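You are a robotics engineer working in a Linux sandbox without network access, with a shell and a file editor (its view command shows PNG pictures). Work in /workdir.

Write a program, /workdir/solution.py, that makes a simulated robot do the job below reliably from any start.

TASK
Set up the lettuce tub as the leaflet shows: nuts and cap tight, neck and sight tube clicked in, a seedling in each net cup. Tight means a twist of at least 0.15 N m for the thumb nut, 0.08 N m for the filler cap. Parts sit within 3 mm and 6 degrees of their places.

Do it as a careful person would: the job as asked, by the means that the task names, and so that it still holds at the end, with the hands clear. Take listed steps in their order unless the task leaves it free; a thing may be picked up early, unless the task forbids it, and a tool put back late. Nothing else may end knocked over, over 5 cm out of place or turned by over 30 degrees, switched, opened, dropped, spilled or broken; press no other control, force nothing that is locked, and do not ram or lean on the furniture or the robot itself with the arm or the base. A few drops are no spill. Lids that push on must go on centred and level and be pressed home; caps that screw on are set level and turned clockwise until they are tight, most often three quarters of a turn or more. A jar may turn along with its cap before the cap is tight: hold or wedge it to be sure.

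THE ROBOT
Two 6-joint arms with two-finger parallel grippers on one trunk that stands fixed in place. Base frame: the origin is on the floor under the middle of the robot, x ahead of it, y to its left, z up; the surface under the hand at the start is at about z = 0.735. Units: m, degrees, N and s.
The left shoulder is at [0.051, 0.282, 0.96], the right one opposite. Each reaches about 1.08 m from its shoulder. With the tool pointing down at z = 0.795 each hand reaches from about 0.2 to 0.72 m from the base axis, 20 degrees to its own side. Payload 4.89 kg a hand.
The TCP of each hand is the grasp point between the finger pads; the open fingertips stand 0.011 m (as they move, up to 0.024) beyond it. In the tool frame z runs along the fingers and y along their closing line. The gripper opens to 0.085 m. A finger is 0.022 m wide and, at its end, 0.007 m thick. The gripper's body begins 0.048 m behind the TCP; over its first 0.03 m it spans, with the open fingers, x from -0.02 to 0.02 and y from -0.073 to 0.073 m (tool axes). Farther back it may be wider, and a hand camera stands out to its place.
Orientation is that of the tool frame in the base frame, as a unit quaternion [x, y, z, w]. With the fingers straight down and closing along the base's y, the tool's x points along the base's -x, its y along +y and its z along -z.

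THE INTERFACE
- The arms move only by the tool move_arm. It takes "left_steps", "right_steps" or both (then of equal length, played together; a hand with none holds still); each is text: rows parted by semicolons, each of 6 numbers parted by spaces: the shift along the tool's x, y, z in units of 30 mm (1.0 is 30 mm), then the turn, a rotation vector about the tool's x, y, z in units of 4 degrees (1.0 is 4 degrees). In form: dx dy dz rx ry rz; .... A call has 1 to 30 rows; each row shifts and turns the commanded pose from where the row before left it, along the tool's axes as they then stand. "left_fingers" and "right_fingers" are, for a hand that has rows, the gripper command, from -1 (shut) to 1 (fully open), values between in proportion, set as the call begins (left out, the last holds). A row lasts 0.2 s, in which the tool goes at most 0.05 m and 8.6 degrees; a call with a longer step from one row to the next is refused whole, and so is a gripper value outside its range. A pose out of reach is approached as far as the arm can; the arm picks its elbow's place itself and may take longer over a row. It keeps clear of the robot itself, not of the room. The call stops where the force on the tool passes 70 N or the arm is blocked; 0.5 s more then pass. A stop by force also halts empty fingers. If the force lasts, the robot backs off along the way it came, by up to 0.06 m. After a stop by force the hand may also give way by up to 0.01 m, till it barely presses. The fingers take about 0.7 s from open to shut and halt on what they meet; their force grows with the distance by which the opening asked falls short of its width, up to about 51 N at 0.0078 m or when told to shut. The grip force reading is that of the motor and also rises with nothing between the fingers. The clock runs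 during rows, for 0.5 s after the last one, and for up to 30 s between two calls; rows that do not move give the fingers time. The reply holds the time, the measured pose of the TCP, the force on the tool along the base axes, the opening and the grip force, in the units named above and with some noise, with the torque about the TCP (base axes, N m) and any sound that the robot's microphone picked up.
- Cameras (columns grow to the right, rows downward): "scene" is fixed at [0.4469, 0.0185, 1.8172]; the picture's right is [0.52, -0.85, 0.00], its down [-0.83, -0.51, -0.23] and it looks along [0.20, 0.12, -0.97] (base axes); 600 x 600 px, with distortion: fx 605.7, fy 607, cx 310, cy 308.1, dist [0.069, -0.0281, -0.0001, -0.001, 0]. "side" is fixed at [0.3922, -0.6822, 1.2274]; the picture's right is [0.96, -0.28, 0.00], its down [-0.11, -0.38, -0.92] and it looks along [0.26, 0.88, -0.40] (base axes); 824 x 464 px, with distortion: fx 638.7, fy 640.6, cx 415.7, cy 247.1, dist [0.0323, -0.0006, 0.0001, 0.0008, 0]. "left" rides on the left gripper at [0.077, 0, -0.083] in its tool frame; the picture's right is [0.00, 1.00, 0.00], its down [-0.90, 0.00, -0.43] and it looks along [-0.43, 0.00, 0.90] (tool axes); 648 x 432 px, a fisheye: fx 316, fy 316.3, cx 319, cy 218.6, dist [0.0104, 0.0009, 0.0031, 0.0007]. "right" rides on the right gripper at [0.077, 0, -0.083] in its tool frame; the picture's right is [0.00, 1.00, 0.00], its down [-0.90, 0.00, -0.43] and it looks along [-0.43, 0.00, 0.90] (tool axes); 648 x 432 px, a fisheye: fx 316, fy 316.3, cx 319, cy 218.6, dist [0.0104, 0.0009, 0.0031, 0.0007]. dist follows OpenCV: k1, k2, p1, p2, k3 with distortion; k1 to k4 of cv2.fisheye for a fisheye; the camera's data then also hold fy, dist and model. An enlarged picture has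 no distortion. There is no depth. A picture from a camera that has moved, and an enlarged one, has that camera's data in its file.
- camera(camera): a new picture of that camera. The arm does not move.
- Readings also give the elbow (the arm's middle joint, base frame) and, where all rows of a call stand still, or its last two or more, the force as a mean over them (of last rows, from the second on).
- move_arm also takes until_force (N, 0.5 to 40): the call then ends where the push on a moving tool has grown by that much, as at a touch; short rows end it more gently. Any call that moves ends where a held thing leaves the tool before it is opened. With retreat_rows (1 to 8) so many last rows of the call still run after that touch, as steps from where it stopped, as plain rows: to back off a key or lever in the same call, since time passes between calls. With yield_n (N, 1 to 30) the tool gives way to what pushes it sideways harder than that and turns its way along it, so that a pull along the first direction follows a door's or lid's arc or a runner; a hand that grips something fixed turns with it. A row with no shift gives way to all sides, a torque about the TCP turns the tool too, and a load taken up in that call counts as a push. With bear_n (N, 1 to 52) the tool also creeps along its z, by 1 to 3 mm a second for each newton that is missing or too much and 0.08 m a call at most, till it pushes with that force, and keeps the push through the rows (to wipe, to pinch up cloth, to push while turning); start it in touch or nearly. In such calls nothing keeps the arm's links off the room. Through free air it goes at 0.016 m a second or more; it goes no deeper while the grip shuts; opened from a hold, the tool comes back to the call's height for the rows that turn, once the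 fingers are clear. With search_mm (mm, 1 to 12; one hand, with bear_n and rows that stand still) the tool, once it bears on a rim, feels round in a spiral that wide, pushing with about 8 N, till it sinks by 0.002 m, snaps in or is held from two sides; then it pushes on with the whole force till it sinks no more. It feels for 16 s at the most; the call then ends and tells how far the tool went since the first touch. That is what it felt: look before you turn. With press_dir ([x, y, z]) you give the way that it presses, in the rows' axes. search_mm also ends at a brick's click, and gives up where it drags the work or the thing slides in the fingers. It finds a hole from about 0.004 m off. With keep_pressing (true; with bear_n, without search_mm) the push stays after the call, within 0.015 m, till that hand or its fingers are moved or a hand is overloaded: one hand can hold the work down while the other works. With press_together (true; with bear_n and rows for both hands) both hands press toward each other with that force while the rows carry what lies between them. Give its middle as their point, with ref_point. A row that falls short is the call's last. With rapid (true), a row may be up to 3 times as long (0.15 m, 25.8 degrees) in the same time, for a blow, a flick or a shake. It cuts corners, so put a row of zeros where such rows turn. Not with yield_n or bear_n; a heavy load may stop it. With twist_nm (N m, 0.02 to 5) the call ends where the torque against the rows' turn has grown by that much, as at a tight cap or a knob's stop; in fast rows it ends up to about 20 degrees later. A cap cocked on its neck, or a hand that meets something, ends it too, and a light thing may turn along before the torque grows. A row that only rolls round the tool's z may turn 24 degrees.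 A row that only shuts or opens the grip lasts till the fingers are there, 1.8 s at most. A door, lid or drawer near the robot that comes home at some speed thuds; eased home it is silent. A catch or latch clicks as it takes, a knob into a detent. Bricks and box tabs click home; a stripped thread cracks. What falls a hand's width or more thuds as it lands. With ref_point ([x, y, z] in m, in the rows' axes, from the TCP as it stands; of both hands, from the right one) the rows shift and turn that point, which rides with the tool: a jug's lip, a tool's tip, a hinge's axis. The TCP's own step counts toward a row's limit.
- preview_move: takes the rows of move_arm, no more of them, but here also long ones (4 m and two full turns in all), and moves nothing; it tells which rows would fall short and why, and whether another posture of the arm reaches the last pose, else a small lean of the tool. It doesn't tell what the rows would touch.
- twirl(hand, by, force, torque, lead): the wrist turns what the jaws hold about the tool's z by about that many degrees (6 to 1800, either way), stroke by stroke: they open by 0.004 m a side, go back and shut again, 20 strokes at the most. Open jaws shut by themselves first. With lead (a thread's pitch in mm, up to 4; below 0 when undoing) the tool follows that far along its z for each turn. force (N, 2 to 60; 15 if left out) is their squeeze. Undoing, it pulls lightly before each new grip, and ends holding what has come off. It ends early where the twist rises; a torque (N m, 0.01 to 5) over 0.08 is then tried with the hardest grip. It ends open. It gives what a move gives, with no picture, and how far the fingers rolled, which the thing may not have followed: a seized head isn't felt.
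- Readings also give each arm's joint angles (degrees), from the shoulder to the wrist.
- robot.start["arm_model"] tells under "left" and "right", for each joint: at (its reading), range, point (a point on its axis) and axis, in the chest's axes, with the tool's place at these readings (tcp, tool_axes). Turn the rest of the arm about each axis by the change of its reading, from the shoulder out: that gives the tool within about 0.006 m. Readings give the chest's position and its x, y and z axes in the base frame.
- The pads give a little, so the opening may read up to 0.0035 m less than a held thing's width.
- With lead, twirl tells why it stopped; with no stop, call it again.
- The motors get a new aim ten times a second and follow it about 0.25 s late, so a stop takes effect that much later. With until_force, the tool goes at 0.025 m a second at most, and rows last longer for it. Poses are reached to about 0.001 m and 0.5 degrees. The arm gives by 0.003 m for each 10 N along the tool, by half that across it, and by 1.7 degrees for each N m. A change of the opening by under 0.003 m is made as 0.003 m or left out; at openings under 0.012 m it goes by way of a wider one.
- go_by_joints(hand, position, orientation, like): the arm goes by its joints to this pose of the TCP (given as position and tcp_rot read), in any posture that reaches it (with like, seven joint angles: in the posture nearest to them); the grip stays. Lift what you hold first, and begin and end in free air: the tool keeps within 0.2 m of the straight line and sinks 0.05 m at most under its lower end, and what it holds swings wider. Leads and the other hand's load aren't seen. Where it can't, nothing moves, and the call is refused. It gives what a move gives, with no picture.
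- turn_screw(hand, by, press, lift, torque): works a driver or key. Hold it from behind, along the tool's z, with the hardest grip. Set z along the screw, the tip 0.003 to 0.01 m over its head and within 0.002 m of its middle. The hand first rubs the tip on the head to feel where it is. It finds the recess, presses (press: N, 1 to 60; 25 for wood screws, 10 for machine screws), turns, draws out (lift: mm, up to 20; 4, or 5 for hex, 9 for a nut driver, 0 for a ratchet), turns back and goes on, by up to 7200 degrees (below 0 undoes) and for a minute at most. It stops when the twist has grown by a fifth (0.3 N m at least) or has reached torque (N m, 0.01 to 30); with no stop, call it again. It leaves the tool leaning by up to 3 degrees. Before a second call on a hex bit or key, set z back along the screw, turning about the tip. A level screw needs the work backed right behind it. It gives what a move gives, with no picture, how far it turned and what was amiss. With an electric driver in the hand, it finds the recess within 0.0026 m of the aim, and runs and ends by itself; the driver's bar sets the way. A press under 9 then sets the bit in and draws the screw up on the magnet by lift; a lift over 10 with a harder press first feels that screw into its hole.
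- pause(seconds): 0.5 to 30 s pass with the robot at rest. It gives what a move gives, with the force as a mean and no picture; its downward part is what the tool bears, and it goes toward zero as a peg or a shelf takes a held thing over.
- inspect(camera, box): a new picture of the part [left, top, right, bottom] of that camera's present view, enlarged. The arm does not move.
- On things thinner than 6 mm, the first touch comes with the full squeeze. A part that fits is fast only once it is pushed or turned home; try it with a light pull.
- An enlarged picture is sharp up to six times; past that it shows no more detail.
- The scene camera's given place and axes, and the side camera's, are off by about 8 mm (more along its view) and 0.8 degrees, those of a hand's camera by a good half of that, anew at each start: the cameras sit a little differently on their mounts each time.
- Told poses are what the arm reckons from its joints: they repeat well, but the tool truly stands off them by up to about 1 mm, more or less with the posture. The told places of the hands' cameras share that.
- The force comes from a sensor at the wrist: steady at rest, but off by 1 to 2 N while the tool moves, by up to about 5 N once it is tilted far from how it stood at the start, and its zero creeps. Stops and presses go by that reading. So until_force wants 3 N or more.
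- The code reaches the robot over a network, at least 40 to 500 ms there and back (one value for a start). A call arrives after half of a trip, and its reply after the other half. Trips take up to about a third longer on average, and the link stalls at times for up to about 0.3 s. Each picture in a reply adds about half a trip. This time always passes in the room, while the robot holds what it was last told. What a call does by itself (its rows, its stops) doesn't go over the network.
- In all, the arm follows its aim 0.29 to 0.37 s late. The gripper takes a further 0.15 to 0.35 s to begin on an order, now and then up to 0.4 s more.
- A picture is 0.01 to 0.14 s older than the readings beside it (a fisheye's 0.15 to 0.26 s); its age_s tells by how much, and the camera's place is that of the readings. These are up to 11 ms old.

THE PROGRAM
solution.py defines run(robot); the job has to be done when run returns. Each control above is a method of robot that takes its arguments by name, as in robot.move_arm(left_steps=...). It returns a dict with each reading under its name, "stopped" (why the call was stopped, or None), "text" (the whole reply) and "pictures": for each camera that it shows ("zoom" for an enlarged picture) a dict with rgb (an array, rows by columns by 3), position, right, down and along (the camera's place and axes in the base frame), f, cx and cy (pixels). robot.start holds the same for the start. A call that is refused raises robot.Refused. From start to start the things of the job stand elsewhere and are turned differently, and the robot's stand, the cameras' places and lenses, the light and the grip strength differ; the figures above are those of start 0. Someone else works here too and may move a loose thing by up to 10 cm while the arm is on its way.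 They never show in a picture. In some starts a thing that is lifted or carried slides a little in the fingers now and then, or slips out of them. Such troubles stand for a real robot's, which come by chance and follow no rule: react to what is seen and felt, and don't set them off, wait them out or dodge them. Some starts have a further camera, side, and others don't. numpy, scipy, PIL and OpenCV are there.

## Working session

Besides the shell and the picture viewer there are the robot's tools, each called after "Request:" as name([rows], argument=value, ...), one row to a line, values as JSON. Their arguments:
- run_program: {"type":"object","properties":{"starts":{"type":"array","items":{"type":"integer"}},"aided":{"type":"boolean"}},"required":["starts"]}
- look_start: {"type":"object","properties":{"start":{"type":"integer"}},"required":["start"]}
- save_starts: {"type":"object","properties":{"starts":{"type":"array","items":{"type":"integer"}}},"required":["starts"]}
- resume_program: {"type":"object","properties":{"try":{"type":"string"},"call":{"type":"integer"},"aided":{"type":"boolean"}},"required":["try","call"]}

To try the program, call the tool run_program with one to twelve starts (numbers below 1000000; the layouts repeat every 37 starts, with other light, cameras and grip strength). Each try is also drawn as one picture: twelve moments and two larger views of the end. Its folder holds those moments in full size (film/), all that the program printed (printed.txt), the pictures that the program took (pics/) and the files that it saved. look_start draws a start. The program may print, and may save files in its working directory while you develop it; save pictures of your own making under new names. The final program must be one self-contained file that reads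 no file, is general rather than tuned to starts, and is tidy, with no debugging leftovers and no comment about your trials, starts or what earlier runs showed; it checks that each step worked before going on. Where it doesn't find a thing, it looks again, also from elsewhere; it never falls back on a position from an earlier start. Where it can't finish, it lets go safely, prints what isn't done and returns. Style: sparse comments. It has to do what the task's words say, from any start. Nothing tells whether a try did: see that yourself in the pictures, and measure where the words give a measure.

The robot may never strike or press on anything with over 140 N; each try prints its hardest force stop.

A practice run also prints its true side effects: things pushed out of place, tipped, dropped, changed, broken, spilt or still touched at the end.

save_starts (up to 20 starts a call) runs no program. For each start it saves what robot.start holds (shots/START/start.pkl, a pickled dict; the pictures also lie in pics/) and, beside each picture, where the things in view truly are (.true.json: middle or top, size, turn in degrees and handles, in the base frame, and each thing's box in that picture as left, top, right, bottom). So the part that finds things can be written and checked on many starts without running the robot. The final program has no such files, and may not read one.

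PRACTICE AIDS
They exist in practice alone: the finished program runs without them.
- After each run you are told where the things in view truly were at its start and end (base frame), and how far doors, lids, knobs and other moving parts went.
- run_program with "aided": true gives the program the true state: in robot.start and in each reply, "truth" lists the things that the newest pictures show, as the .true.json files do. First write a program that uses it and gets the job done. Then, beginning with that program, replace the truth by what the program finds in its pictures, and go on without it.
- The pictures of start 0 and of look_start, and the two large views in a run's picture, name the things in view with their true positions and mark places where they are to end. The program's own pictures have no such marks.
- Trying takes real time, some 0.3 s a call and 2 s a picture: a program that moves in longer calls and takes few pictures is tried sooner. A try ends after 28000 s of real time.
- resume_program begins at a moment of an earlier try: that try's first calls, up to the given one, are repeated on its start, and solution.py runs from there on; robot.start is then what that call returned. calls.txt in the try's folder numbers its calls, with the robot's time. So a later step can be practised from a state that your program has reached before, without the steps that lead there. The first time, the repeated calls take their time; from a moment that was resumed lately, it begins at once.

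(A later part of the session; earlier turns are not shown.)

```bash
cd /workdir && wc -l src/*.py && cat src/0_*.py src/1_*.py
```

```text
   68 src/0_base.py
  276 src/1_shapes.py
  225 src/2_vision.py
  250 src/3_bench.py
  136 src/4_arm.py
  103 src/5_plan.py
  338 src/6_hands.py
  177 src/7_job.py
 1573 total
"""Sets up the lettuce tub in the leaflet's order, with the two hand cameras as the only eyes."""
import re
from contextlib import suppress
from copy import copy
from functools import lru_cache
from itertools import product

import cv2
import numpy as np
from scipy.ndimage import gaussian_filter1d
from scipy.spatial.transform import Rotation

MM = 0.001
UP = np.array([0.0, 0.0, 1.0])
RNG = np.random.default_rng(0)


class Trouble(Exception):
    """A step did not work."""


# ---------------------------------------------------------------- geometry

def norm(v):
    return np.linalg.norm(v, axis=-1)


def unit(v):
    return v / np.maximum(norm(v), 1e-12)[..., None]


def dot(a, b):
    return np.sum(a * b, axis=-1)


def turn(vector):
    """Rotation matrices of rotation vectors in degrees."""
    return Rotation.from_rotvec(vector, degrees=True).as_matrix()


def turn_of(matrix):
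    return Rotation.from_matrix(matrix).as_rotvec(degrees=True)


def angle(a, b):
    return np.degrees(np.arctan2(norm(np.cross(a, b)), dot(a, b)))


def frame(z, x):
    """Axes with this z, and with x as near to the given one as can be."""
    z, x = np.broadcast_arrays(unit(z), x)
    y = unit(np.cross(z, x + [1e-7, 2e-7, 0]))
    return np.stack([np.cross(y, z), y, z], -1)


def heading(degrees):
    a = np.radians(degrees)
    return np.stack([np.cos(a), np.sin(a), 0 * a], -1)


def leaning(tilt, azimuth):
    t = np.radians(tilt)
    return np.sin(t)[..., None] * heading(azimuth) + np.cos(t)[..., None] * UP


def placed(points, p, R):
    """Points given in a frame, or in each of many frames, in the base frame."""
    return points @ np.swapaxes(R, -1, -2) + p[..., None, :]


# ---------------------------------------------------------------- shapes

# In the plane of log(red / green) and log(blue / green) each colour is a wedge: its direction, its half
# width at grey, how fast it widens, and its range, which is longer in shade. Then its log(lightness).
COLOURS = {
    'black': (125, 0.07, 0, (-0.12, 0.03), (-9, -0.22)),
    'dark': (200, 9, 0, (-9, 9), (-9, -0.8)),
    'soil': (-43, 0.05, 0.08, (0.08, 0.145), (-9, -0.3)),
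    'leaf': (246, 0.0, 0.3, (0.25, 9), (-9, 9)),
    'green': (208, 0.0, 0.33, (0.25, 9), (-9, 9)),
    'yellow': (272, 0.0, 0.33, (0.2, 9), (-1.3, 9)),
    'orange': (-44, 0.0, 0.35, (0.39, 9), (-1.6, 9)),
    'white': (125, 0.095, 0, (-0.11, 0.15), (-0.55, 9)),
    'blue': (133, 0.05, 0.2, (0.2, 9), (-9, 9)),
}
TABLE_HUE = (-0.157, 0, -0.05)
BLACK, DARK, SOIL, LEAF, GREEN, YELLOW, ORANGE, WHITE, BLUE, PIT = range(len(COLOURS) + 1)


def spread(weights, n):
    """n indices, spread in proportion to the weights."""
    total = np.cumsum(weights)
    return np.searchsorted(total, (np.arange(n) + 0.5) / n * total[-1])


class Lathe:
    """A solid of revolution about its z, given by its section: radius and height in mm."""

    def __init__(self, name, section, colours, rests=(), slotted=()):
        self.name, self.rests, self.slotted = name, rests, slotted
        self.section = np.array(section) * MM
        self.colours = np.resize(colours, len(section))
        self.palette = np.setdiff1d(self.colours, (DARK, PIT))
        self.radius, self.height = self.section.max(0)
        self.middle = UP * self.height / 2
        solid = np.zeros((1100, 300), np.uint8)
        cv2.fillPoly(solid, [np.round(self.section * 1e4 + [0, 20]).astype(np.int32)], 1)
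        self.solid = solid > 0
        self.core = cv2.erode(solid, np.ones((3, 3), np.uint8)) > 0
        self.hull = np.array([r * heading(a) + h * UP for r, h in self.section for a in np.arange(0.0, 360, 24)])
        around = np.pad(solid[::5, ::5], ((156, 160), (0, 160)))
        self.distances = cv2.distanceTransform(1 - around, cv2.DIST_L2, 0) / 2 - 0.25

    def distance(self, local):
        """How far points are from the solid, in mm and up to about 80."""
        rows, columns = self.distances.shape
        return self.distances[np.clip(2 * local[..., 2] + 160.5, 0, rows - 1).astype(int),
                              np.clip(2 * norm(local[..., :2]) + 0.5, 0, columns - 1).astype(int)]

    def sole(self, tilt):
        """Height of the middle over a level top that it rests on."""
        t = np.radians(np.asarray(tilt))[..., None]
        r, h = self.section.T
        return np.max(r * np.sin(t) + (self.height / 2 - h) * np.cos(t), -1)

    def surface(self, face, along, around):
        """Points, outward normals, and tangents round and along the axis."""
        start = self.section[face]
        dr, dh = (np.roll(self.section, -1, 0) - self.section)[face].T
        out = heading(around)
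        points = (start[:, 0] + along * dr)[:, None] * out + (start[:, 1] + along * dh)[:, None] * UP
        normal = unit(dh[:, None] * out - dr[:, None] * UP)
        return points, normal, np.cross(UP, out), unit(dr[:, None] * out + dh[:, None] * UP)

    def crosses(self, solid, points, rays, steps):
        trail = points[:, None] + rays[:, None] * steps[:, None]
        r = np.clip(norm(trail[..., :2]) * 1e4 + 0.5, 0, 299).astype(int)
        h = np.clip(trail[..., 2] * 1e4 + 20.5, 0, 1099).astype(int)
        return solid[h, r].any(1)

    @lru_cache(None)
    def look(self, tilt):
        """Edges, and spots within and round the outline, seen from this tilt towards x."""
        eye = self.middle + 0.2 * leaning(tilt, 0.0)
        steps = np.geomspace(0.4 * MM, self.height + self.radius, 50)
        edges, faces = [], []
        for i, ((r, h), (r2, h2)) in enumerate(zip(self.section, np.roll(self.section, -1, 0))):
            n = int(r * 3000)
            edges += [(i, 0, 360 * k / n, 0) for k in range(n)]
            n = int(np.hypot(r2 - r, h2 - h) / (2 * MM)) + 1
            faces += [(i, (k + 0.5) / n, a + 7 * k, np.hypot(r2 - r, h2 - h) * (r + r2) / n)
                      for k in range(n) for a in range(0, 360, 15)]
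            cosine = (r + (r2 - r) / (h2 - h) * (eye[2] - h)) / max(eye[0], 1e-9) if h2 > h + MM else 2
            if abs(cosine) < 1:
                edges += [(i, (k + 0.5) / n, s * np.degrees(np.arccos(cosine)), 1) for k in range(n) for s in (-1, 1)]
        face, along, around, limb = np.array(edges).T
        points, _, ring, line = self.surface(face.astype(int), along, around)
        tangent = np.where(limb[:, None] > 0, line, ring)
        rays = unit(eye - points)
        side = unit(np.cross(tangent, rays))
        filled = [self.crosses(self.solid, points + s * 0.6 * MM * side, rays, np.r_[-steps, steps]) for s in (-1, 1)]
        outward = side * (1.0 * filled[0] - filled[1])[:, None]
        colour = np.where(self.colours == DARK, self.colours[0], self.colours)
        colour = np.where(np.roll(colour, 1) == PIT, PIT, colour)[face.astype(int)]
        outward[colour == PIT] = heading(around[colour == PIT])
        seen = ~self.crosses(self.core, points, rays, steps) & (norm(np.cross(tangent, rays)) > 0.25)
        seen &= colour != LEAF
        outward[dot(outward, (points - self.middle) * [1, 1, 0.01]) < -0.1 * MM] = 0
        rim = spread(seen * norm(outward) * norm(np.cross(tangent, rays)) + 1e-9, 36)
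        outer = points[rim] + outward[rim] * np.resize([1.5 * MM, 3 * MM], (36, 1)), colour[rim]
        edges = [v[seen] for v in (points, tangent, outward, colour)]

        face, along, around, area = np.array(faces).T
        points, normal, _, _ = self.surface(face.astype(int), along, around)
        rays = unit(eye - points)
        shown = area * (np.maximum(dot(normal, rays), 0) * ~self.crosses(self.core, points, rays, steps) + 1e-6)
        shown[np.isin(face, self.slotted)] /= 8
        colour = self.colours[face.astype(int)]
        inner = spread(shown / np.sqrt(np.bincount(colour, shown)[colour]), 48)
        return edges, (np.r_[points[inner], outer[0]], np.r_[colour[inner], outer[1]])

    def facing(self, p, R, eye):
        sight = eye - p - R[..., 2] * self.height / 2
        return 4 * np.round(angle(sight, R[..., 2]) / 4).astype(int), frame(R[..., 2], sight)

    def edges(self, p, R, eye):
        """Points, tangents, outward directions (zero within the outline) and colours."""
        tilt, axes = self.facing(p, R, eye)
        points, tangent, outward, colour = self.look(int(tilt))[0]
        return placed(points, p, axes), tangent @ axes.T, outward @ axes.T, colour

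    def spots(self, p, R, eye):
        """For many poses: 48 points that show the given colours, then 36 that do not."""
        tilt, axes = self.facing(p, R, eye)
        tilts, index = np.unique(tilt, return_inverse=True)
        points, colour = map(np.array, zip(*[self.look(int(t))[1] for t in tilts]))
        return placed(points[index], p, axes), colour[index]


def outline(half_x, half_y):
    """Points and outward normals round a rectangle given in mm."""
    points, normals = [], []
    for side, (depth, half) in enumerate([(half_x, half_y), (half_y, half_x)] * 2):
        out, along = heading(90.0 * side), heading(90.0 * side + 90)
        for t in np.linspace(9 - half, half - 9, int(half / 3)):
            points.append(depth * out + t * along)
            normals.append(out)
    return np.array(points) * MM, np.array(normals)


def circle(x, y, radius):
    """Points and inward normals round a hole given in mm."""
    out = heading(np.linspace(0, 360, int(14 + radius), endpoint=False))
    return ([x, y, 0] + radius * out) * MM, -out


def box_distance(local, box):
    """How far points are from a box given by its ranges of x, y and z."""
    beyond = np.maximum(np.array(box[::2]) - local, local - np.array(box[1::2]))
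    return norm(np.maximum(beyond, 0)) + np.minimum(beyond.max(-1), 0)


class Plate:
    """A box with its top at its own z = 0, given in mm by half its length and width and by its depth."""

    def __init__(self, name, colour, size, holes=(), lathes=(), boxes=()):
        x, y, depth = size
        self.name, self.colour, self.lathes = name, colour, lathes
        self.middle, self.radius = np.zeros(3), np.hypot(x, y) * MM
        self.boxes = boxes or [(-x, x, -y, y, -depth, 0)]
        self.hull = np.array(list(product(np.linspace(-x, x, 9), np.linspace(-y, y, 13), (0, -depth)))) * MM
        rim, outward = outline(x, y)
        self.rim, self.outward = map(np.concatenate, zip((rim, outward), *[circle(*hole) for hole in holes]))
        inner = np.array(list(product(np.linspace(5 - x, x - 5, 7), np.linspace(5 - y, y - 5, 9), [0])))
        for *at, radius in holes:
            inner = inner[norm(inner[:, :2] - at) > radius + 3]
        gaps = np.array([(*at, 0) for *at, radius in holes if radius > 5] * 2).reshape(-1, 3)
        outer = (rim + 5 * MM * outward)[spread(np.ones(len(rim)), 36 - len(gaps))]
        self.marks = np.r_[inner[spread(np.ones(len(inner)), 48)] * MM, gaps * MM, outer]

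    def distance(self, local):
        return np.min([box_distance(local, box) for box in self.boxes], 0)

    def edges(self, p, R, eye):
        sight = (eye - p) @ R
        clean = dot(sight - self.rim, self.outward) < 0
        out = self.outward[clean] @ R.T
        found = [(placed(self.rim[clean], p, R), np.cross(R[:, 2], out), out, np.full(len(out), self.colour))]
        for lathe, place in self.lathes:
            points, tangent, outward, colour = lathe.edges(p + R @ place * MM, R, eye)
            seen = (points - p) @ R[:, 2] > -15 * MM
            found.append([v[seen] for v in (points, tangent, 0 * outward, colour)])
        return [np.concatenate(v) for v in zip(*found)]

    def spots(self, p, R, eye):
        return placed(self.marks, p, R), np.full((len(p), len(self.marks)), self.colour)


STUDS = [(0, 128), (0, -128)]
RING_AT, NECK_AT = (-52, -100), (52, -100)
CUPS_AT = list(product((46, -46), (88, 26, -36)))
THREAD = 6  # mm that a nut or the cap runs down

STUD = Lathe('stud', [(0, 0), (8.6, 0), (8.6, 30), (3.1, 30), (3.1, 45.8), (2.1, 46.8), (0, 46.8)], BLUE)
TUB = Plate('tub', BLUE, (85.05, 139.8, 71), lathes=[(STUD, (*at, -29)) for at in STUDS],
            boxes=[(-85, -80, -140, 140, -71, 1), (80, 85, -140, 140, -71, 1), (-85, 85, -140, -135, -71, 1),
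                   (-85, 85, 135, 140, -71, 1), (-9, 9, 119, 137, -71, 1), (-9, 9, -137, -119, -71, 1),
                   (-3, 3, 125, 131, 0, 18), (-3, 3, -131, -125, 0, 18), (-85, 85, -140, 140, -71, -67.5)])
LID = Plate('lid', WHITE, (87, 142, 4),
            holes=[(*at, 3.5) for at in STUDS] + [(*at, 21) for at in CUPS_AT] + [(*NECK_AT, 12.1), (*RING_AT, 7.4)],
            boxes=[(-87, 87, -142, 142, -4, 0), (-6, 6, -31, 31, 0, 24)])
LEAFLET = Plate('leaflet', WHITE, (148.5, 210, 1), boxes=[(-154, 158, -218, 218, -130, 5)])

FLOAT = Lathe('float', [(0, 0), (15, 0), (15, 26.3), (12.1, 29.4), (2.5, 29.4), (2.5, 94.5), (0, 97)], ORANGE,
              rests=(0, 95))
NUT = Lathe('thumb nut', [(0, 0), (3.2, 0), (8, 0), (8, 3), (12.6, 3), (12.6, 15), (3.2, 15), (0, 15)],
            [PIT] + [BLACK] * 5 + [PIT] * 2, rests=(0, 20, 45, 90, 135, 180))
TUBE = Lathe('sight tube', [(5, 0), (7.2, 0), (7.2, 5.9), (11.6, 5.9), (11.6, 11.1), (9, 11.1), (9, 30.8), (9, 50.9),
                            (9, 63), (8, 64), (0, 64), (0, 58), (5, 58)], WHITE, rests=(0, 93))
NECK = Lathe('filler neck', [(9.85, 0), (11.9, 0), (11.9, 7.5), (18.1, 7.5), (18.1, 10.4), (12.85, 10.4), (12.85, 25),
                             (9.85, 25)], [GREEN] * 7 + [DARK], rests=(0, 25, 50, 110, 180))
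CAP = Lathe('filler cap', [(13.3, 0), (17.4, 0), (17.4, 14.2), (16.6, 15.3), (0, 15.3), (0, 13.3), (13.3, 13.3)],
            YELLOW, rests=(0, 22, 90, 180))
CUP = Lathe('net cup', [(0, 0), (14.6, 0), (21.3, 34.4), (26, 34.4), (26, 36.9), (23.5, 36.9), (23.5, 46.4),
                        (20.4, 46.4), (19.2, 33), (13, 3), (0, 3)], BLACK, rests=(0, 20, 72, 180), slotted=(1, 8))
SEEDLING = Lathe('seedling', [(0, 0), (12.2, 0), (17.4, 50.7), (6, 50.7), (15, 70), (8, 80), (0, 80)],
                 [SOIL] * 3 + [LEAF] * 3 + [SOIL], rests=(0, 84))
CROWN = Lathe('leaves', [(0, 58), (10, 58), (21, 70), (21, 79), (12, 84), (0, 84)], LEAF)

# what shows of a cup in the lid, and of a seedling in a cup
COLLAR = Lathe('net cup', [(20.4, 34.4), (26, 34.4), (26, 36.9), (23.5, 36.9), (23.5, 46.4), (20.4, 46.4)], DARK)
SPROUT = Lathe('seedling', [(0, 45), (16.8, 45), (17.4, 50.7), (6, 50.7), (15, 70), (8, 80), (0, 80)],
               SEEDLING.colours)
MARKS = {FLOAT: FLOAT, CUP: COLLAR, SEEDLING: SPROUT}


class Thing:
    """A shape with its place p and axes R, how well it matched a picture, and how coarse that was."""

    def __init__(self, shape, p, R):
        self.shape, self.p, self.R = shape, p, R
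        self.score, self.grain = 0.0, np.inf

    @property
    def axis(self):
        return self.R[:, 2]

    @property
    def tilt(self):
        return angle(self.axis, UP)

    @property
    def middle(self):
        return self.p + self.R @ self.shape.middle

    @property
    def hull(self):
        return placed(self.shape.hull, self.p, self.R)

    def at(self, x, y, z):
        return self.p + self.R @ [x, y, z] * MM

    def local(self, points):
        return (points - self.p) @ self.R / MM

    def distance(self, points):
        return self.shape.distance(self.local(points))

    def seen_from(self, p, R):
        return Thing(self.shape, (self.p - p) @ R, R.T @ self.R)

    def carried_by(self, p, R):
        return Thing(self.shape, p + R @ self.p, R @ self.R)

    def overlaps(self, other):
        return norm(self.middle - other.middle) < 0.7 * (self.shape.radius + other.shape.radius)

    def meets(self, other):
        """Whether the two cannot both be where they are thought to be."""
        core = self.p + np.linspace(0.2, 0.8, 7)[:, None] * self.shape.height * self.axis
        return other.distance(core).min() < 4

    def copy(self, shape=None):
        return Thing(shape or self.shape, self.p, self.R)
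```

```bash
cd /workdir && cat src/2_*.py src/3_*.py
```

```text
# ---------------------------------------------------------------- vision

CAMERA_AT = np.array([77, 0, -83]) * MM
CAMERA_AXES = turn([0, -25.5, 0]) @ turn([0, 0, 90])
UNSURE = 0.35


def tip_depth(width):
    """How far the fingertips stand beyond the TCP."""
    return 0.0245 - 0.05715 + np.sqrt(0.05715 ** 2 - (width / 2 - 0.0054) ** 2)


class Camera:
    """What is learnt of a hand camera: how it sits off its told place, and its colour cast."""

    def __init__(self):
        self.shift, self.twist, self.cast = np.zeros(3), np.eye(3), np.zeros(3)


class View:
    """An enlarged picture from a hand camera."""

    def __init__(self, picture, camera, width):
        self.camera, self.width = camera, width
        self.rgb = np.ascontiguousarray(picture['rgb'], np.uint8)
        self.f, self.centre = picture['f'], np.array([picture['cx'], picture['cy']]) - 0.5
        self.told_eye = np.array(picture['position'])
        self.told_axes = frame(np.array(picture['along']), np.array(picture['right']))
        self.tool_R = self.told_axes @ CAMERA_AXES.T
        self.tool_p = self.told_eye - self.tool_R @ CAMERA_AT
        self.weigh()

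    @property
    def eye(self):
        return self.told_eye + self.told_axes @ self.camera.shift

    @property
    def axes(self):
        return self.told_axes @ self.camera.twist

    def project(self, points):
        local = (points - self.eye) @ self.axes
        return local[..., :2] * (self.f / np.maximum(local[..., 2:], 0.01)) + self.centre

    def rays(self, pixels):
        return unit(np.insert((pixels - self.centre) / self.f, 2, 1, -1)) @ self.axes.T

    def index(self, pixels):
        """Rows and columns; what lies outside the picture falls on its border."""
        column, row = np.moveaxis(np.clip(pixels + 0.5, 0, np.array(self.rgb.shape[1::-1]) - 1).astype(int), -1, 0)
        return row, column

    def cover(self, mask, points):
        pixels = np.clip(self.project(points), -9000, 9000).astype(np.int32)
        cv2.fillConvexPoly(mask, cv2.convexHull(pixels), 1)
        return mask

    def screen(self, things):
        """From now on what lies within the outlines of these things counts as hidden."""
        self.hidden = self.blind.astype(np.uint8)
        for thing in things:
            self.cover(self.hidden, thing.hull)

    def grain(self, thing):
        return norm(thing.middle - self.eye) / self.f / max(self.shows(thing), 0.01) ** 4

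    def allows(self, thing):
        """Whether the thing shows where it is thought to be, or may be hidden there."""
        return likeness(thing.shape, thing.p[None], thing.R[None], [self])[0] > 0.65 * self.shows(thing) - 0.2

    def shows(self, thing):
        """The share of a thing that is in plain sight."""
        points = thing.shape.spots(thing.p[None], thing.R[None], self.eye)[0][0, :48]
        return 1 - self.hidden[self.index(self.project(points))].mean()

    def log(self):
        return np.log(cv2.GaussianBlur(self.rgb.astype(np.float32), (0, 0), 0.8) + 12)

    def weigh(self):
        """Marks what the fingers hide, and rates how well each pixel shows each colour."""
        blind = np.pad(np.zeros(np.array(self.rgb.shape[:2]) - 6, np.uint8), 3, constant_values=1)
        y, z = self.width / 2 / MM, tip_depth(self.width) / MM
        for side in (-1, 1):
            for half, corners in ((12, [(y - 1, z + 1), (y + 9, z + 1), (y + 16, z - 20), (y - 1, z - 38)]),
                                  (15, [(y - 1, z - 38), (y + 16, z - 20), (y + 33, z - 48), (68, -80), (10, -80)])):
                points = np.array([(s * half, side * a, b) for a, b in corners for s in (-1, 1)]) * MM
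                self.cover(blind, placed(points, self.tool_p, self.tool_R))
        self.blind, self.hidden = blind > 0, blind
        red, green, blue = np.moveaxis(self.log() - self.camera.cast.astype(np.float32), -1, 0)
        light = (red + green + blue) / 3
        red, blue, light = red - green, blue - green, light - np.percentile(light[~self.blind][::7], 70)
        self.evidence = np.empty((PIT + 1, *light.shape), np.uint8)
        size = int(0.009 * self.f / (self.eye[2] - 0.75)) | 1
        pits = cv2.morphologyEx(light, cv2.MORPH_BLACKHAT, np.ones((size, size)))
        self.evidence[PIT] = 255 * np.clip((pits - 0.1) / 0.25, 0, 1)
        for layer, (hue, width, widening, strength, lightness) in zip(self.evidence, COLOURS.values()):
            c, s, _ = heading(hue).tolist()
            along, across = c * red + s * blue, np.abs(c * blue - s * red)
            margin = np.min([width + widening * along - across, along - strength[0], strength[1] - along - 0.15 * light,
                             (light - lightness[0]) / 6, (lightness[1] - light) / 6], 0)
            layer[:] = 255 * np.clip(0.5 + margin / 0.05, 0, 1)

    def sample(self, pixels):
        x, y = np.moveaxis(pixels.astype(np.float32), -1, 0)
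        return cv2.remap(self.rgb, x, y, cv2.INTER_LINEAR, borderMode=cv2.BORDER_REPLICATE).astype(np.float32)


def balance(views, table):
    """Sets their camera's colour cast from points on the bare table."""
    shades = []
    for view in views:
        index = view.index(view.project(table))
        shades.append(view.log()[index][~view.blind[index]])
    shades = np.concatenate(shades)
    views[0].camera.cast = np.median(shades - shades[:, 1:2], 0) - TABLE_HUE
    for view in views:
        view.weigh()


def likeness(shape, p, R, views):
    """For many poses, how well the shape's colours fill its outline and stop there."""
    total = 0
    for view in views:
        points, colour = shape.spots(p, R, view.eye)
        index = view.index(view.project(points))
        evidence = np.where(view.hidden[index], UNSURE, view.evidence[(colour, *index)] / 255)
        total = total + evidence[:, :48].mean(1) - 0.7 * evidence[:, 48:].mean(1)
    return total / len(views)


def settle(thing, views, slack, axes=np.eye(3)):
    """Shakes a thing into the pose of best likeness; slack is in mm along and degrees about the axes."""
    shape, mean, scatter = thing.shape, np.zeros(6), np.eye(6)
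    for _ in range(5):
        steps = RNG.multivariate_normal(mean, scatter, 100)
        steps[0] = mean
        R = turn(steps[:, 3:] * slack[3:] @ axes.T) @ thing.R
        p = thing.middle + steps[:, :3] * slack[:3] @ axes.T * MM - R @ shape.middle
        scores = likeness(shape, p, R, views)
        best = np.argsort(0.01 * dot(steps, steps) - scores)[:15]
        mean, scatter = steps[best].mean(0), 0.7 * np.cov(steps[best].T) + 0.3 * scatter
    thing.p, thing.R, thing.score = p[best[0]], R[best[0]], scores[best[0]]


def match(thing, view, reach):
    """Finds the thing's edges in a view: points, normals of their planes of sight, weights, outline's length."""
    points, tangent, outward, colour = thing.shape.edges(thing.p, thing.R, view.eye)
    pixels = view.project(points)
    keep = view.hidden[view.index(pixels)] == 0
    if not keep.any():
        return np.zeros((0, 3)), np.zeros((0, 3)), np.zeros(0), 0
    points, tangent, outward, colour, pixels = (v[keep] for v in (points, tangent, outward, colour, pixels))
    along = unit(view.project(points + 1e-4 * tangent) - pixels)
    across = along[:, ::-1] * [1, -1]
    facing = np.sign(dot(view.project(points + 1e-4 * outward) - pixels, across))
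    span = max(reach * MM * view.f / norm(thing.middle - view.eye), 1.5)
    pitch = max(0.5, span / 12)
    t = pitch * np.arange(-int(span / pitch) - 8, int(span / pitch) + 9)
    line = pixels[:, None] + t[:, None] * across[:, None]
    shades = sum(view.sample(line + k * pitch * along[:, None]) for k in (-2, 0, 2)) / 3
    change = gaussian_filter1d(shades, 1.8, 1, 1) / np.sqrt(shades.mean(2, keepdims=True) + 20)
    evidence = view.evidence[(colour[:, None], *view.index(line))] / 255
    beyond = facing[:, None] * t > 0
    own, other = (np.einsum('nt,ntc->nc', w / w.sum(1, keepdims=True), shades)
                  for w in ((evidence ** 2 + 0.01) * (1.05 - beyond), ((1 - evidence) ** 2 + 0.01) * (0.05 + beyond)))
    key = other - own
    key = unit(key - own * (dot(own, key) / (dot(own, own) + 3600))[:, None])  # blind to shading
    inner = facing[:, None] == 0
    slope = np.where(inner, norm(change), np.maximum(facing[:, None] * dot(change, key[:, None]), 0))
    drop = np.clip(-10 * facing[:, None] * gaussian_filter1d(evidence, 4, 1, 1), 0, 1)
    worth = np.minimum(slope / 0.3, 1) * np.where(inner, 0.5 if reach < 1.5 else 0.1, 0.15 + drop)
    peak = (slope >= np.roll(slope, 1, 1)) & (slope > np.roll(slope, -1, 1)) & (np.abs(t) <= span)
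    worth = worth * (peak & (view.hidden[view.index(line)] == 0))
    i = np.clip(np.argmax(worth * np.sqrt(slope) * np.exp(-0.7 * (t / span) ** 2), 1), 1, len(t) - 2)
    row = np.arange(len(i))
    a, b, c = (slope[row, i + k] for k in (-1, 0, 1))
    found = t[i] + pitch * np.clip(0.5 * (a - c) / np.minimum(a - 2 * b + c, -1e-9), -1, 1)
    normal = unit(np.cross(view.rays(pixels + found[:, None] * across), tangent))
    return points, normal, worth[row, i], np.count_nonzero(facing)


def align(thing, views, slack, axes=np.eye(3), reaches=(3, 2, 1.2, 0.8, 0.6), camera=None):
    """Fits a thing's edges, and a camera's seat if one is given. Returns a rating of the fit, near 1 if good."""
    start, unknowns = thing.copy(), 12 if camera else 6
    prior = np.diag(1 / np.r_[slack, 6, 6, 6, 1, 1, 1][:unknowns] ** 2)
    for reach in reaches:
        rows, gaps, worth, outline = [], [], [], 0
        for view in views:
            points, normal, weight, outer = match(thing, view, reach)
            outline += outer
            arm, sight = points - thing.middle, points - view.eye
            rows.append(np.c_[normal @ axes, np.radians(np.cross(arm, normal) @ axes / MM),
                              -normal @ view.told_axes, np.radians(np.cross(normal, sight) @ view.told_axes / MM)])
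            gaps.append(dot(normal, sight) / MM)
            worth.append(weight)
        rows, gaps, worth = np.concatenate(rows)[:, :unknowns], np.concatenate(gaps), np.concatenate(worth)
        if len(gaps) < 12:
            return 0.0
        gone = np.r_[(thing.middle - start.middle) @ axes / MM, turn_of(thing.R @ start.R.T) @ axes]
        if camera:
            gone = np.r_[gone, camera.shift / MM, turn_of(camera.twist)]
        step = np.zeros(unknowns)
        for scale in (0.8, 0.4, 0.25, 0.25):
            weight = worth / (1 + ((gaps + rows @ step) / (scale * reach)) ** 2) * 1200 * len(views) / len(gaps)
            step = -np.linalg.solve(rows.T * weight @ rows + prior, rows.T * weight @ gaps + prior @ gone)
        middle = thing.middle + axes @ step[:3] * MM
        thing.R = turn(axes @ step[3:6]) @ thing.R
        thing.p = middle - thing.R @ thing.shape.middle
        if camera:
            camera.shift, camera.twist = camera.shift + step[6:9] * MM, turn(step[9:]) @ camera.twist
    fits = np.minimum(worth / 0.3, 1) / (1 + ((gaps + rows @ step) / max(0.35, 0.4 * reach)) ** 2)
    return (np.sum(fits) - 0.3 * len(fits)) / (0.5 * max(outline, 12))


def locate(shape, centre, distance, yaws, views):
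    """Finds a level plate within some distance of a point, and turned by one of the yaws."""
    steps = np.arange(-distance, distance, 0.012)
    x, y, yaw = np.array(list(product(steps, steps, yaws))).T
    p, R = centre + np.c_[x, y, 0 * x], turn(yaw[:, None] * UP)
    scores = np.concatenate([likeness(shape, p[i:i + 2000], R[i:i + 2000], views) for i in range(0, len(p), 2000)])
    thing = Thing(shape, p[np.argmax(scores)], R[np.argmax(scores)])
    settle(thing, views, np.array([6, 6, 0.1, 0.01, 0.01, 4]))
    return thing


# ---------------------------------------------------------------- the bench

# Boxes in mm from the middle of the tub's rim: their ranges of x, y and z.
TABLE = (-385, 430, -650, 550, -999, -79)
BOARD = (-120, 210, -430, 430, -99, -70)
BASIN = (-85, 85, -140, 140, -99, -66.5)
SOCKET = (157, 177, -384, -364, -99, -66.5)
CLOTH = (-95, 145, -650, -436, -99, -35)
RACK = (150, 190, -200, 200, -99, -60)
HOLDERS = [(150, 180, -308, -272, -99, -61), (147, 183, -397, -353, -99, -61)]
CLEATS = [(-100, -85, -82, 82, -99, -58), (85, 100, -82, 82, -99, -58), (-52, 52, -154, -140, -99, -58),
          (-52, 52, 140, 154, -99, -58)]
WALLS = [(425, 999, -999, 999, -999, 999), (-999, 999, 540, 999, -999, 999)]
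FIXTURES = [TABLE, BOARD, CLOTH, RACK, *HOLDERS, *CLEATS, *WALLS]
LID_TOP = 6
COUNTS = {CUP: 6, SEEDLING: 6, FLOAT: 1, NECK: 1, CAP: 1, NUT: 2, TUBE: 1}
FLAT = np.array([1, 1, 0.005, 0.001, 0.001, 0.001])


def within(local, box, margin=0):
    x, y = local[..., 0], local[..., 1]
    return (x > box[0] - margin) & (x < box[1] + margin) & (y > box[2] - margin) & (y < box[3] + margin)


def tilted(tilts, step):
    """Axes with these tilts, towards all sides; and the tilt of each."""
    tilts, azimuths = np.array([(t, a) for t in tilts for a in range(0, 360, step if t % 180 else 360)], float).T
    return frame(leaning(tilts, azimuths), heading(azimuths + 90)), tilts


class Bench:
    """What is known of the things on the table."""

    def __init__(self, tub):
        self.tub, self.lid, self.loose, self.fitted = tub, None, [], []
        self.leaflet = Thing(LEAFLET, tub.at(305, 15, 54), tub.R @ turn([0, -61.5, 0]))

    @property
    def closed(self):
        return self.lid in self.fitted

    def all(self, shape):
        return [t for t in [self.lid] + self.loose if t and t.shape is shape]

    def done(self, shape):
        return [t for t in self.fitted if t.shape is shape]

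    def ground(self, points):
        local = self.tub.local(points)
        places = [within(local, box) for box in (BASIN, SOCKET, BOARD)]
        heights = [LID_TOP if self.closed else BASIN[5], SOCKET[5], BOARD[5]]
        return self.tub.p[2] + MM * np.select(places, heights, TABLE[5])

    def clearance(self, points, *but):
        """How far points are from everything known, in mm and up to about 80."""
        local = self.tub.local(points)
        low, high = local.reshape(-1, 3).min(0), local.reshape(-1, 3).max(0)
        found = np.full(points.shape[:-1], 99.0)
        for box in FIXTURES:
            if np.all(box[::2] < high + 30) and np.all(box[1::2] > low - 30):
                found = np.minimum(found, box_distance(local, box))
        things = {self.tub, self.leaflet, self.lid, *self.loose, *self.fitted} - {None, *but}
        for thing in things | {t.copy(CROWN) for t in things if t.shape is SEEDLING}:
            corners = self.tub.local(thing.hull)
            near = np.all((local > corners.min(0) - 80) & (local < corners.max(0) + 80), -1)
            found[near] = np.minimum(found[near], thing.distance(points[near]))
        return found

    def screen(self, view, *but):
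        view.screen([t for t in self.loose + self.fitted if t not in but and t.shape is not LID])

    def cover_leaflet(self, view, mask):
        stand = [self.leaflet.at(-5, y, -150) for y in (-250, 250)]
        return view.cover(mask, np.r_[1.05 * self.leaflet.hull - 0.05 * self.leaflet.p, stand])

    def find_leaflet(self, views):
        along = np.arange(-320, 320, 2)
        foot, white = np.array([self.leaflet.at(-135, y, 0) for y in along]), 0
        for view in views:
            view.screen([self.tub])
            index = view.index(view.project(foot))
            white = white + (view.evidence[WHITE][index] / 255 - 0.5) * ~view.blind[index]
        self.leaflet.p = self.leaflet.at(0, along[np.argmax(np.convolve(white, np.ones(210), 'same'))], 0)
        align(self.leaflet, views, np.array([5, 5, 0.1, 0.01, 0.01, 1]), reaches=(10, 6, 4, 2))

    def blind_to(self, shape, view):
        """The part of a view in which a shape cannot be made out."""
        mask = self.cover_leaflet(view, view.hidden.copy())
        for white in {self.tub, self.lid} - {None} if shape is TUBE else ():
            view.cover(mask, white.hull)
        return mask

    def guesses(self, shape, view):
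        """Poses at rest for which the shape's middle lies among its colours."""
        shut = self.blind_to(shape, view)
        step = max(int(0.4 * min(shape.radius, 0.02) * view.f / (view.eye[2] - self.tub.p[2] + 0.07)), 3)
        near = cv2.blur(view.evidence[shape.palette].max(0) * (1 - shut), (3 * step, 3 * step))
        return self.rests(shape, view, np.argwhere(near[::step, ::step] > 70)[:, ::-1] * float(step))

    def rests(self, shape, view, pixels):
        """The poses at rest in which the shape's middle shows at these pixels."""
        rays = view.rays(pixels)
        rays = rays[rays[:, 2] < -0.3][:, None]
        R, tilts = tilted(shape.rests, 30)
        floor = self.tub.p[2] + MM * (LID_TOP if self.closed else TABLE[5])
        for _ in range(3):
            middle = view.eye + rays * ((floor + shape.sole(tilts) - view.eye[2]) / rays[..., 2])[..., None]
            floor = self.ground(middle)
        local = self.tub.local(middle)
        seed, rest = np.nonzero(within(local, TABLE, -30) & ~within(local, CLOTH) & (local[..., 0] < 330))
        return middle[seed, rest] - R[rest] @ shape.middle, R[rest]

    def best_pose(self, shape, p, R, scores, views):
        """Tries the ways of resting near the best guess, and lets the edges choose."""
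        middle, axis, stereo = p + R @ shape.middle, R[..., 2], len(views) > 1
        upright = (axis[:, 2] > 0.99) & (np.abs(p[:, 2] - self.ground(p)) < MM)
        near = norm(middle - middle[np.argmax(scores)]) < 0.012 + shape.height / 4
        left, found = np.where(near & (scores > scores.max() - 0.35), 1 + scores + upright, -1), []
        while left.max() > 0 and len(found) < (8 if stereo else 4):
            i = np.argmax(left)
            left[upright if upright[i] else angle(axis, axis[i]) < (45 if stereo else 65)] = -1
            thing = Thing(shape, p[i], R[i])
            slack = 3 * FLAT if upright[i] else np.array([3, 3, 3 if stereo else 1, 10, 10, 10])
            settle(thing, views, slack)
            edges = align(thing, views, slack / (1 if stereo else 3), reaches=(2, 1.2, 0.9, 0.7)[:3 + stereo])
            thing.score = likeness(shape, thing.p[None], thing.R[None], views)[0]
            usual = 0.05 * (thing.tilt < 120) + upright[i] * (0.04 if stereo else 0.22)
            found.append((thing.score + 0.3 * edges + usual, thing))
        return max(found, key=lambda v: v[0])[1]

    def keep(self, thing, view):
        self.screen(view)
        if not self.closed:
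            view.cover(view.hidden, self.tub.hull)
        if view.allows(thing) and not any(thing.overlaps(other) for other in self.loose):
            self.loose.append(thing)

    def scan(self, view):
        """Brings the list of loose things up to date with a view."""
        known, self.loose = sorted(self.loose, key=lambda t: norm(t.middle - view.eye)), []
        view.screen([])
        for thing in [t for t in known if view.grain(t) > t.grain]:
            self.keep(thing, view)
        self.screen(view)
        guesses = {shape: self.guesses(shape, view) for shape, count in COUNTS.items() if count > len(self.done(shape))}
        for enough, shape in product((0.72, 0.55), guesses):
            p, R = guesses[shape]
            while len(p):
                scores = likeness(shape, p, R, [view])
                p, R, scores = (v[scores > 0.3] for v in (p, R, scores))
                if not len(p) or scores.max() < enough - 0.2:
                    break
                thing = self.best_pose(shape, p, R, scores, [view])
                if thing.score < enough:
                    break
                thing.grain = view.grain(thing) * (0.85 / thing.score) ** 4
                self.loose.append(thing)
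                view.cover(view.hidden, thing.hull)
            guesses[shape] = p, R
        for thing in known:
            self.keep(thing, view)

    def stand_up(self, thing, views, floor):
        """Refits a thing as standing straight at a height."""
        thing.p, thing.R = thing.middle * [1, 1, 0] + floor * UP, frame(UP, thing.R[:, 0])
        align(thing, views, 2 * FLAT, reaches=(2, 1.2, 0.8, 0.6))

    def face_leaves(self, thing, views):
        """Turns a standing seedling's x along its longest leaves."""
        yaws = np.arange(0.0, 360, 10)
        tips = thing.p + MM * np.array([r * heading(yaws) + h * UP for r, h in product((15, 17, 19), (70, 74, 78))])
        leafy = np.min([view.evidence[LEAF][view.index(view.project(tips))] for view in views], 0).mean(0)
        x, y, _ = leafy @ heading(2 * yaws)
        thing.R = turn(np.degrees(np.arctan2(y, x)) / 2 * UP)

    def study(self, thing, views):
        """Works out from two views how a thing lies."""
        shape = thing.shape
        self.loose = [t for t in self.loose if t is thing or t.score > thing.score or not t.meets(thing)]
        for view in views:
            self.screen(view, thing)
            if shape is TUBE:
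                view.hidden = self.blind_to(shape, view)
        p, R = map(np.concatenate, zip(self.guesses(shape, views[-1]), ([thing.p], [thing.R]),
                                       *[self.rests(shape, view, view.project(thing.middle[None])) for view in views]))
        near = norm(p + R @ shape.middle - thing.middle) < 0.015 + shape.height / 2
        p, R = p[near], R[near]
        sight = thing.middle - views[-1].eye
        p, R = np.r_[p, p + 6 * MM * sight / sight[2]], np.r_[R, R]
        found = self.best_pose(shape, p, R, likeness(shape, p, R, views), views)
        thing.p, thing.R, thing.score = found.p, found.R, found.score
        floor = min(self.ground(thing.p + 6 * MM * heading(np.arange(0.0, 360, 45))), key=lambda z: abs(z - thing.p[2]))
        if thing.tilt < 8 and abs(thing.p[2] - floor) < 8 * MM:
            self.stand_up(thing, views, self.ground(thing.p) if shape is SEEDLING else floor)
            if shape is SEEDLING:
                self.face_leaves(thing, views)
        else:
            thing.R = frame(thing.axis, UP)
            thing.p = thing.p + max(np.max(self.ground(thing.middle) - thing.hull[:, 2]), 0) * UP

    def confirm(self, thing, view, earlier):
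        """Refines a thing's pose with the last view before the grip."""
        before = thing.copy()
        self.screen(view, thing)
        if thing.shape is LID:
            align(thing, [view], np.array([3, 3, 0.5, 0.3, 0.3, 1]))
        elif thing.tilt < 1:
            settle(thing, [view], 1.5 * FLAT)
            self.stand_up(thing, [view], before.p[2])
        else:
            align(thing, earlier + [view, view], np.array([2, 2, 2, 6, 6, 6]))
        thing.score = likeness(thing.shape, thing.p[None], thing.R[None], [view])[0]
        if thing.score < 0.6 * view.shows(thing) - 0.1 or norm(thing.middle - before.middle) > 5 * MM:
            raise Trouble(f'the {thing.shape.name} is no longer where it was')

    def find_lid(self, views):
        points = []
        for view in views:
            view.screen([self.tub])
            self.cover_leaflet(view, view.hidden)
            white = cv2.erode(view.evidence[WHITE] * (1 - view.hidden), np.ones((15, 15)))
            rays = view.rays(np.argwhere(white[::6, ::6] > 200)[:, ::-1] * 6.0)
            points.append(view.eye + rays * ((self.tub.p[2] - 0.055 - view.eye[2]) / rays[:, 2:]))
        points = np.concatenate(points)
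        points = points[within(self.tub.local(points), TABLE, -45)]
        self.lid = None
        if len(points) > 100:
            lid = locate(LID, np.median(points, 0), 0.06, np.arange(0.0, 360, 6), views)
            if align(lid, views, np.array([9, 9, 4, 3, 3, 5]), reaches=(9, 6, 4, 2.5, 1.5, 1)) > 0.3:
                self.lid = lid

    def drift(self, view, held, goal):
        """How far off its known place the tub, the lid or the cup under a goal shows in this view."""
        base = self.lid if self.closed else self.tub
        self.screen(view)
        if goal.shape is SEEDLING:
            base = min(self.done(CUP), key=lambda t: norm(t.p - goal.p)).copy(COLLAR)
            view.screen(self.done(SEEDLING) + [held.copy(CROWN)])
        view.cover(view.hidden, held.hull)
        seen = base.copy()
        align(seen, [view], 2 * FLAT)
        return seen.p - base.p

    def shows_in_place(self, goal, view):
        mark = goal.copy(MARKS[goal.shape])
        view.screen([t.copy(mark.shape) for t in self.done(goal.shape) if t is not goal])
        settle(mark, [view], 1.5 * FLAT)
        return mark.score > 0.55 and norm(mark.p - goal.p) < 5 * MM
```

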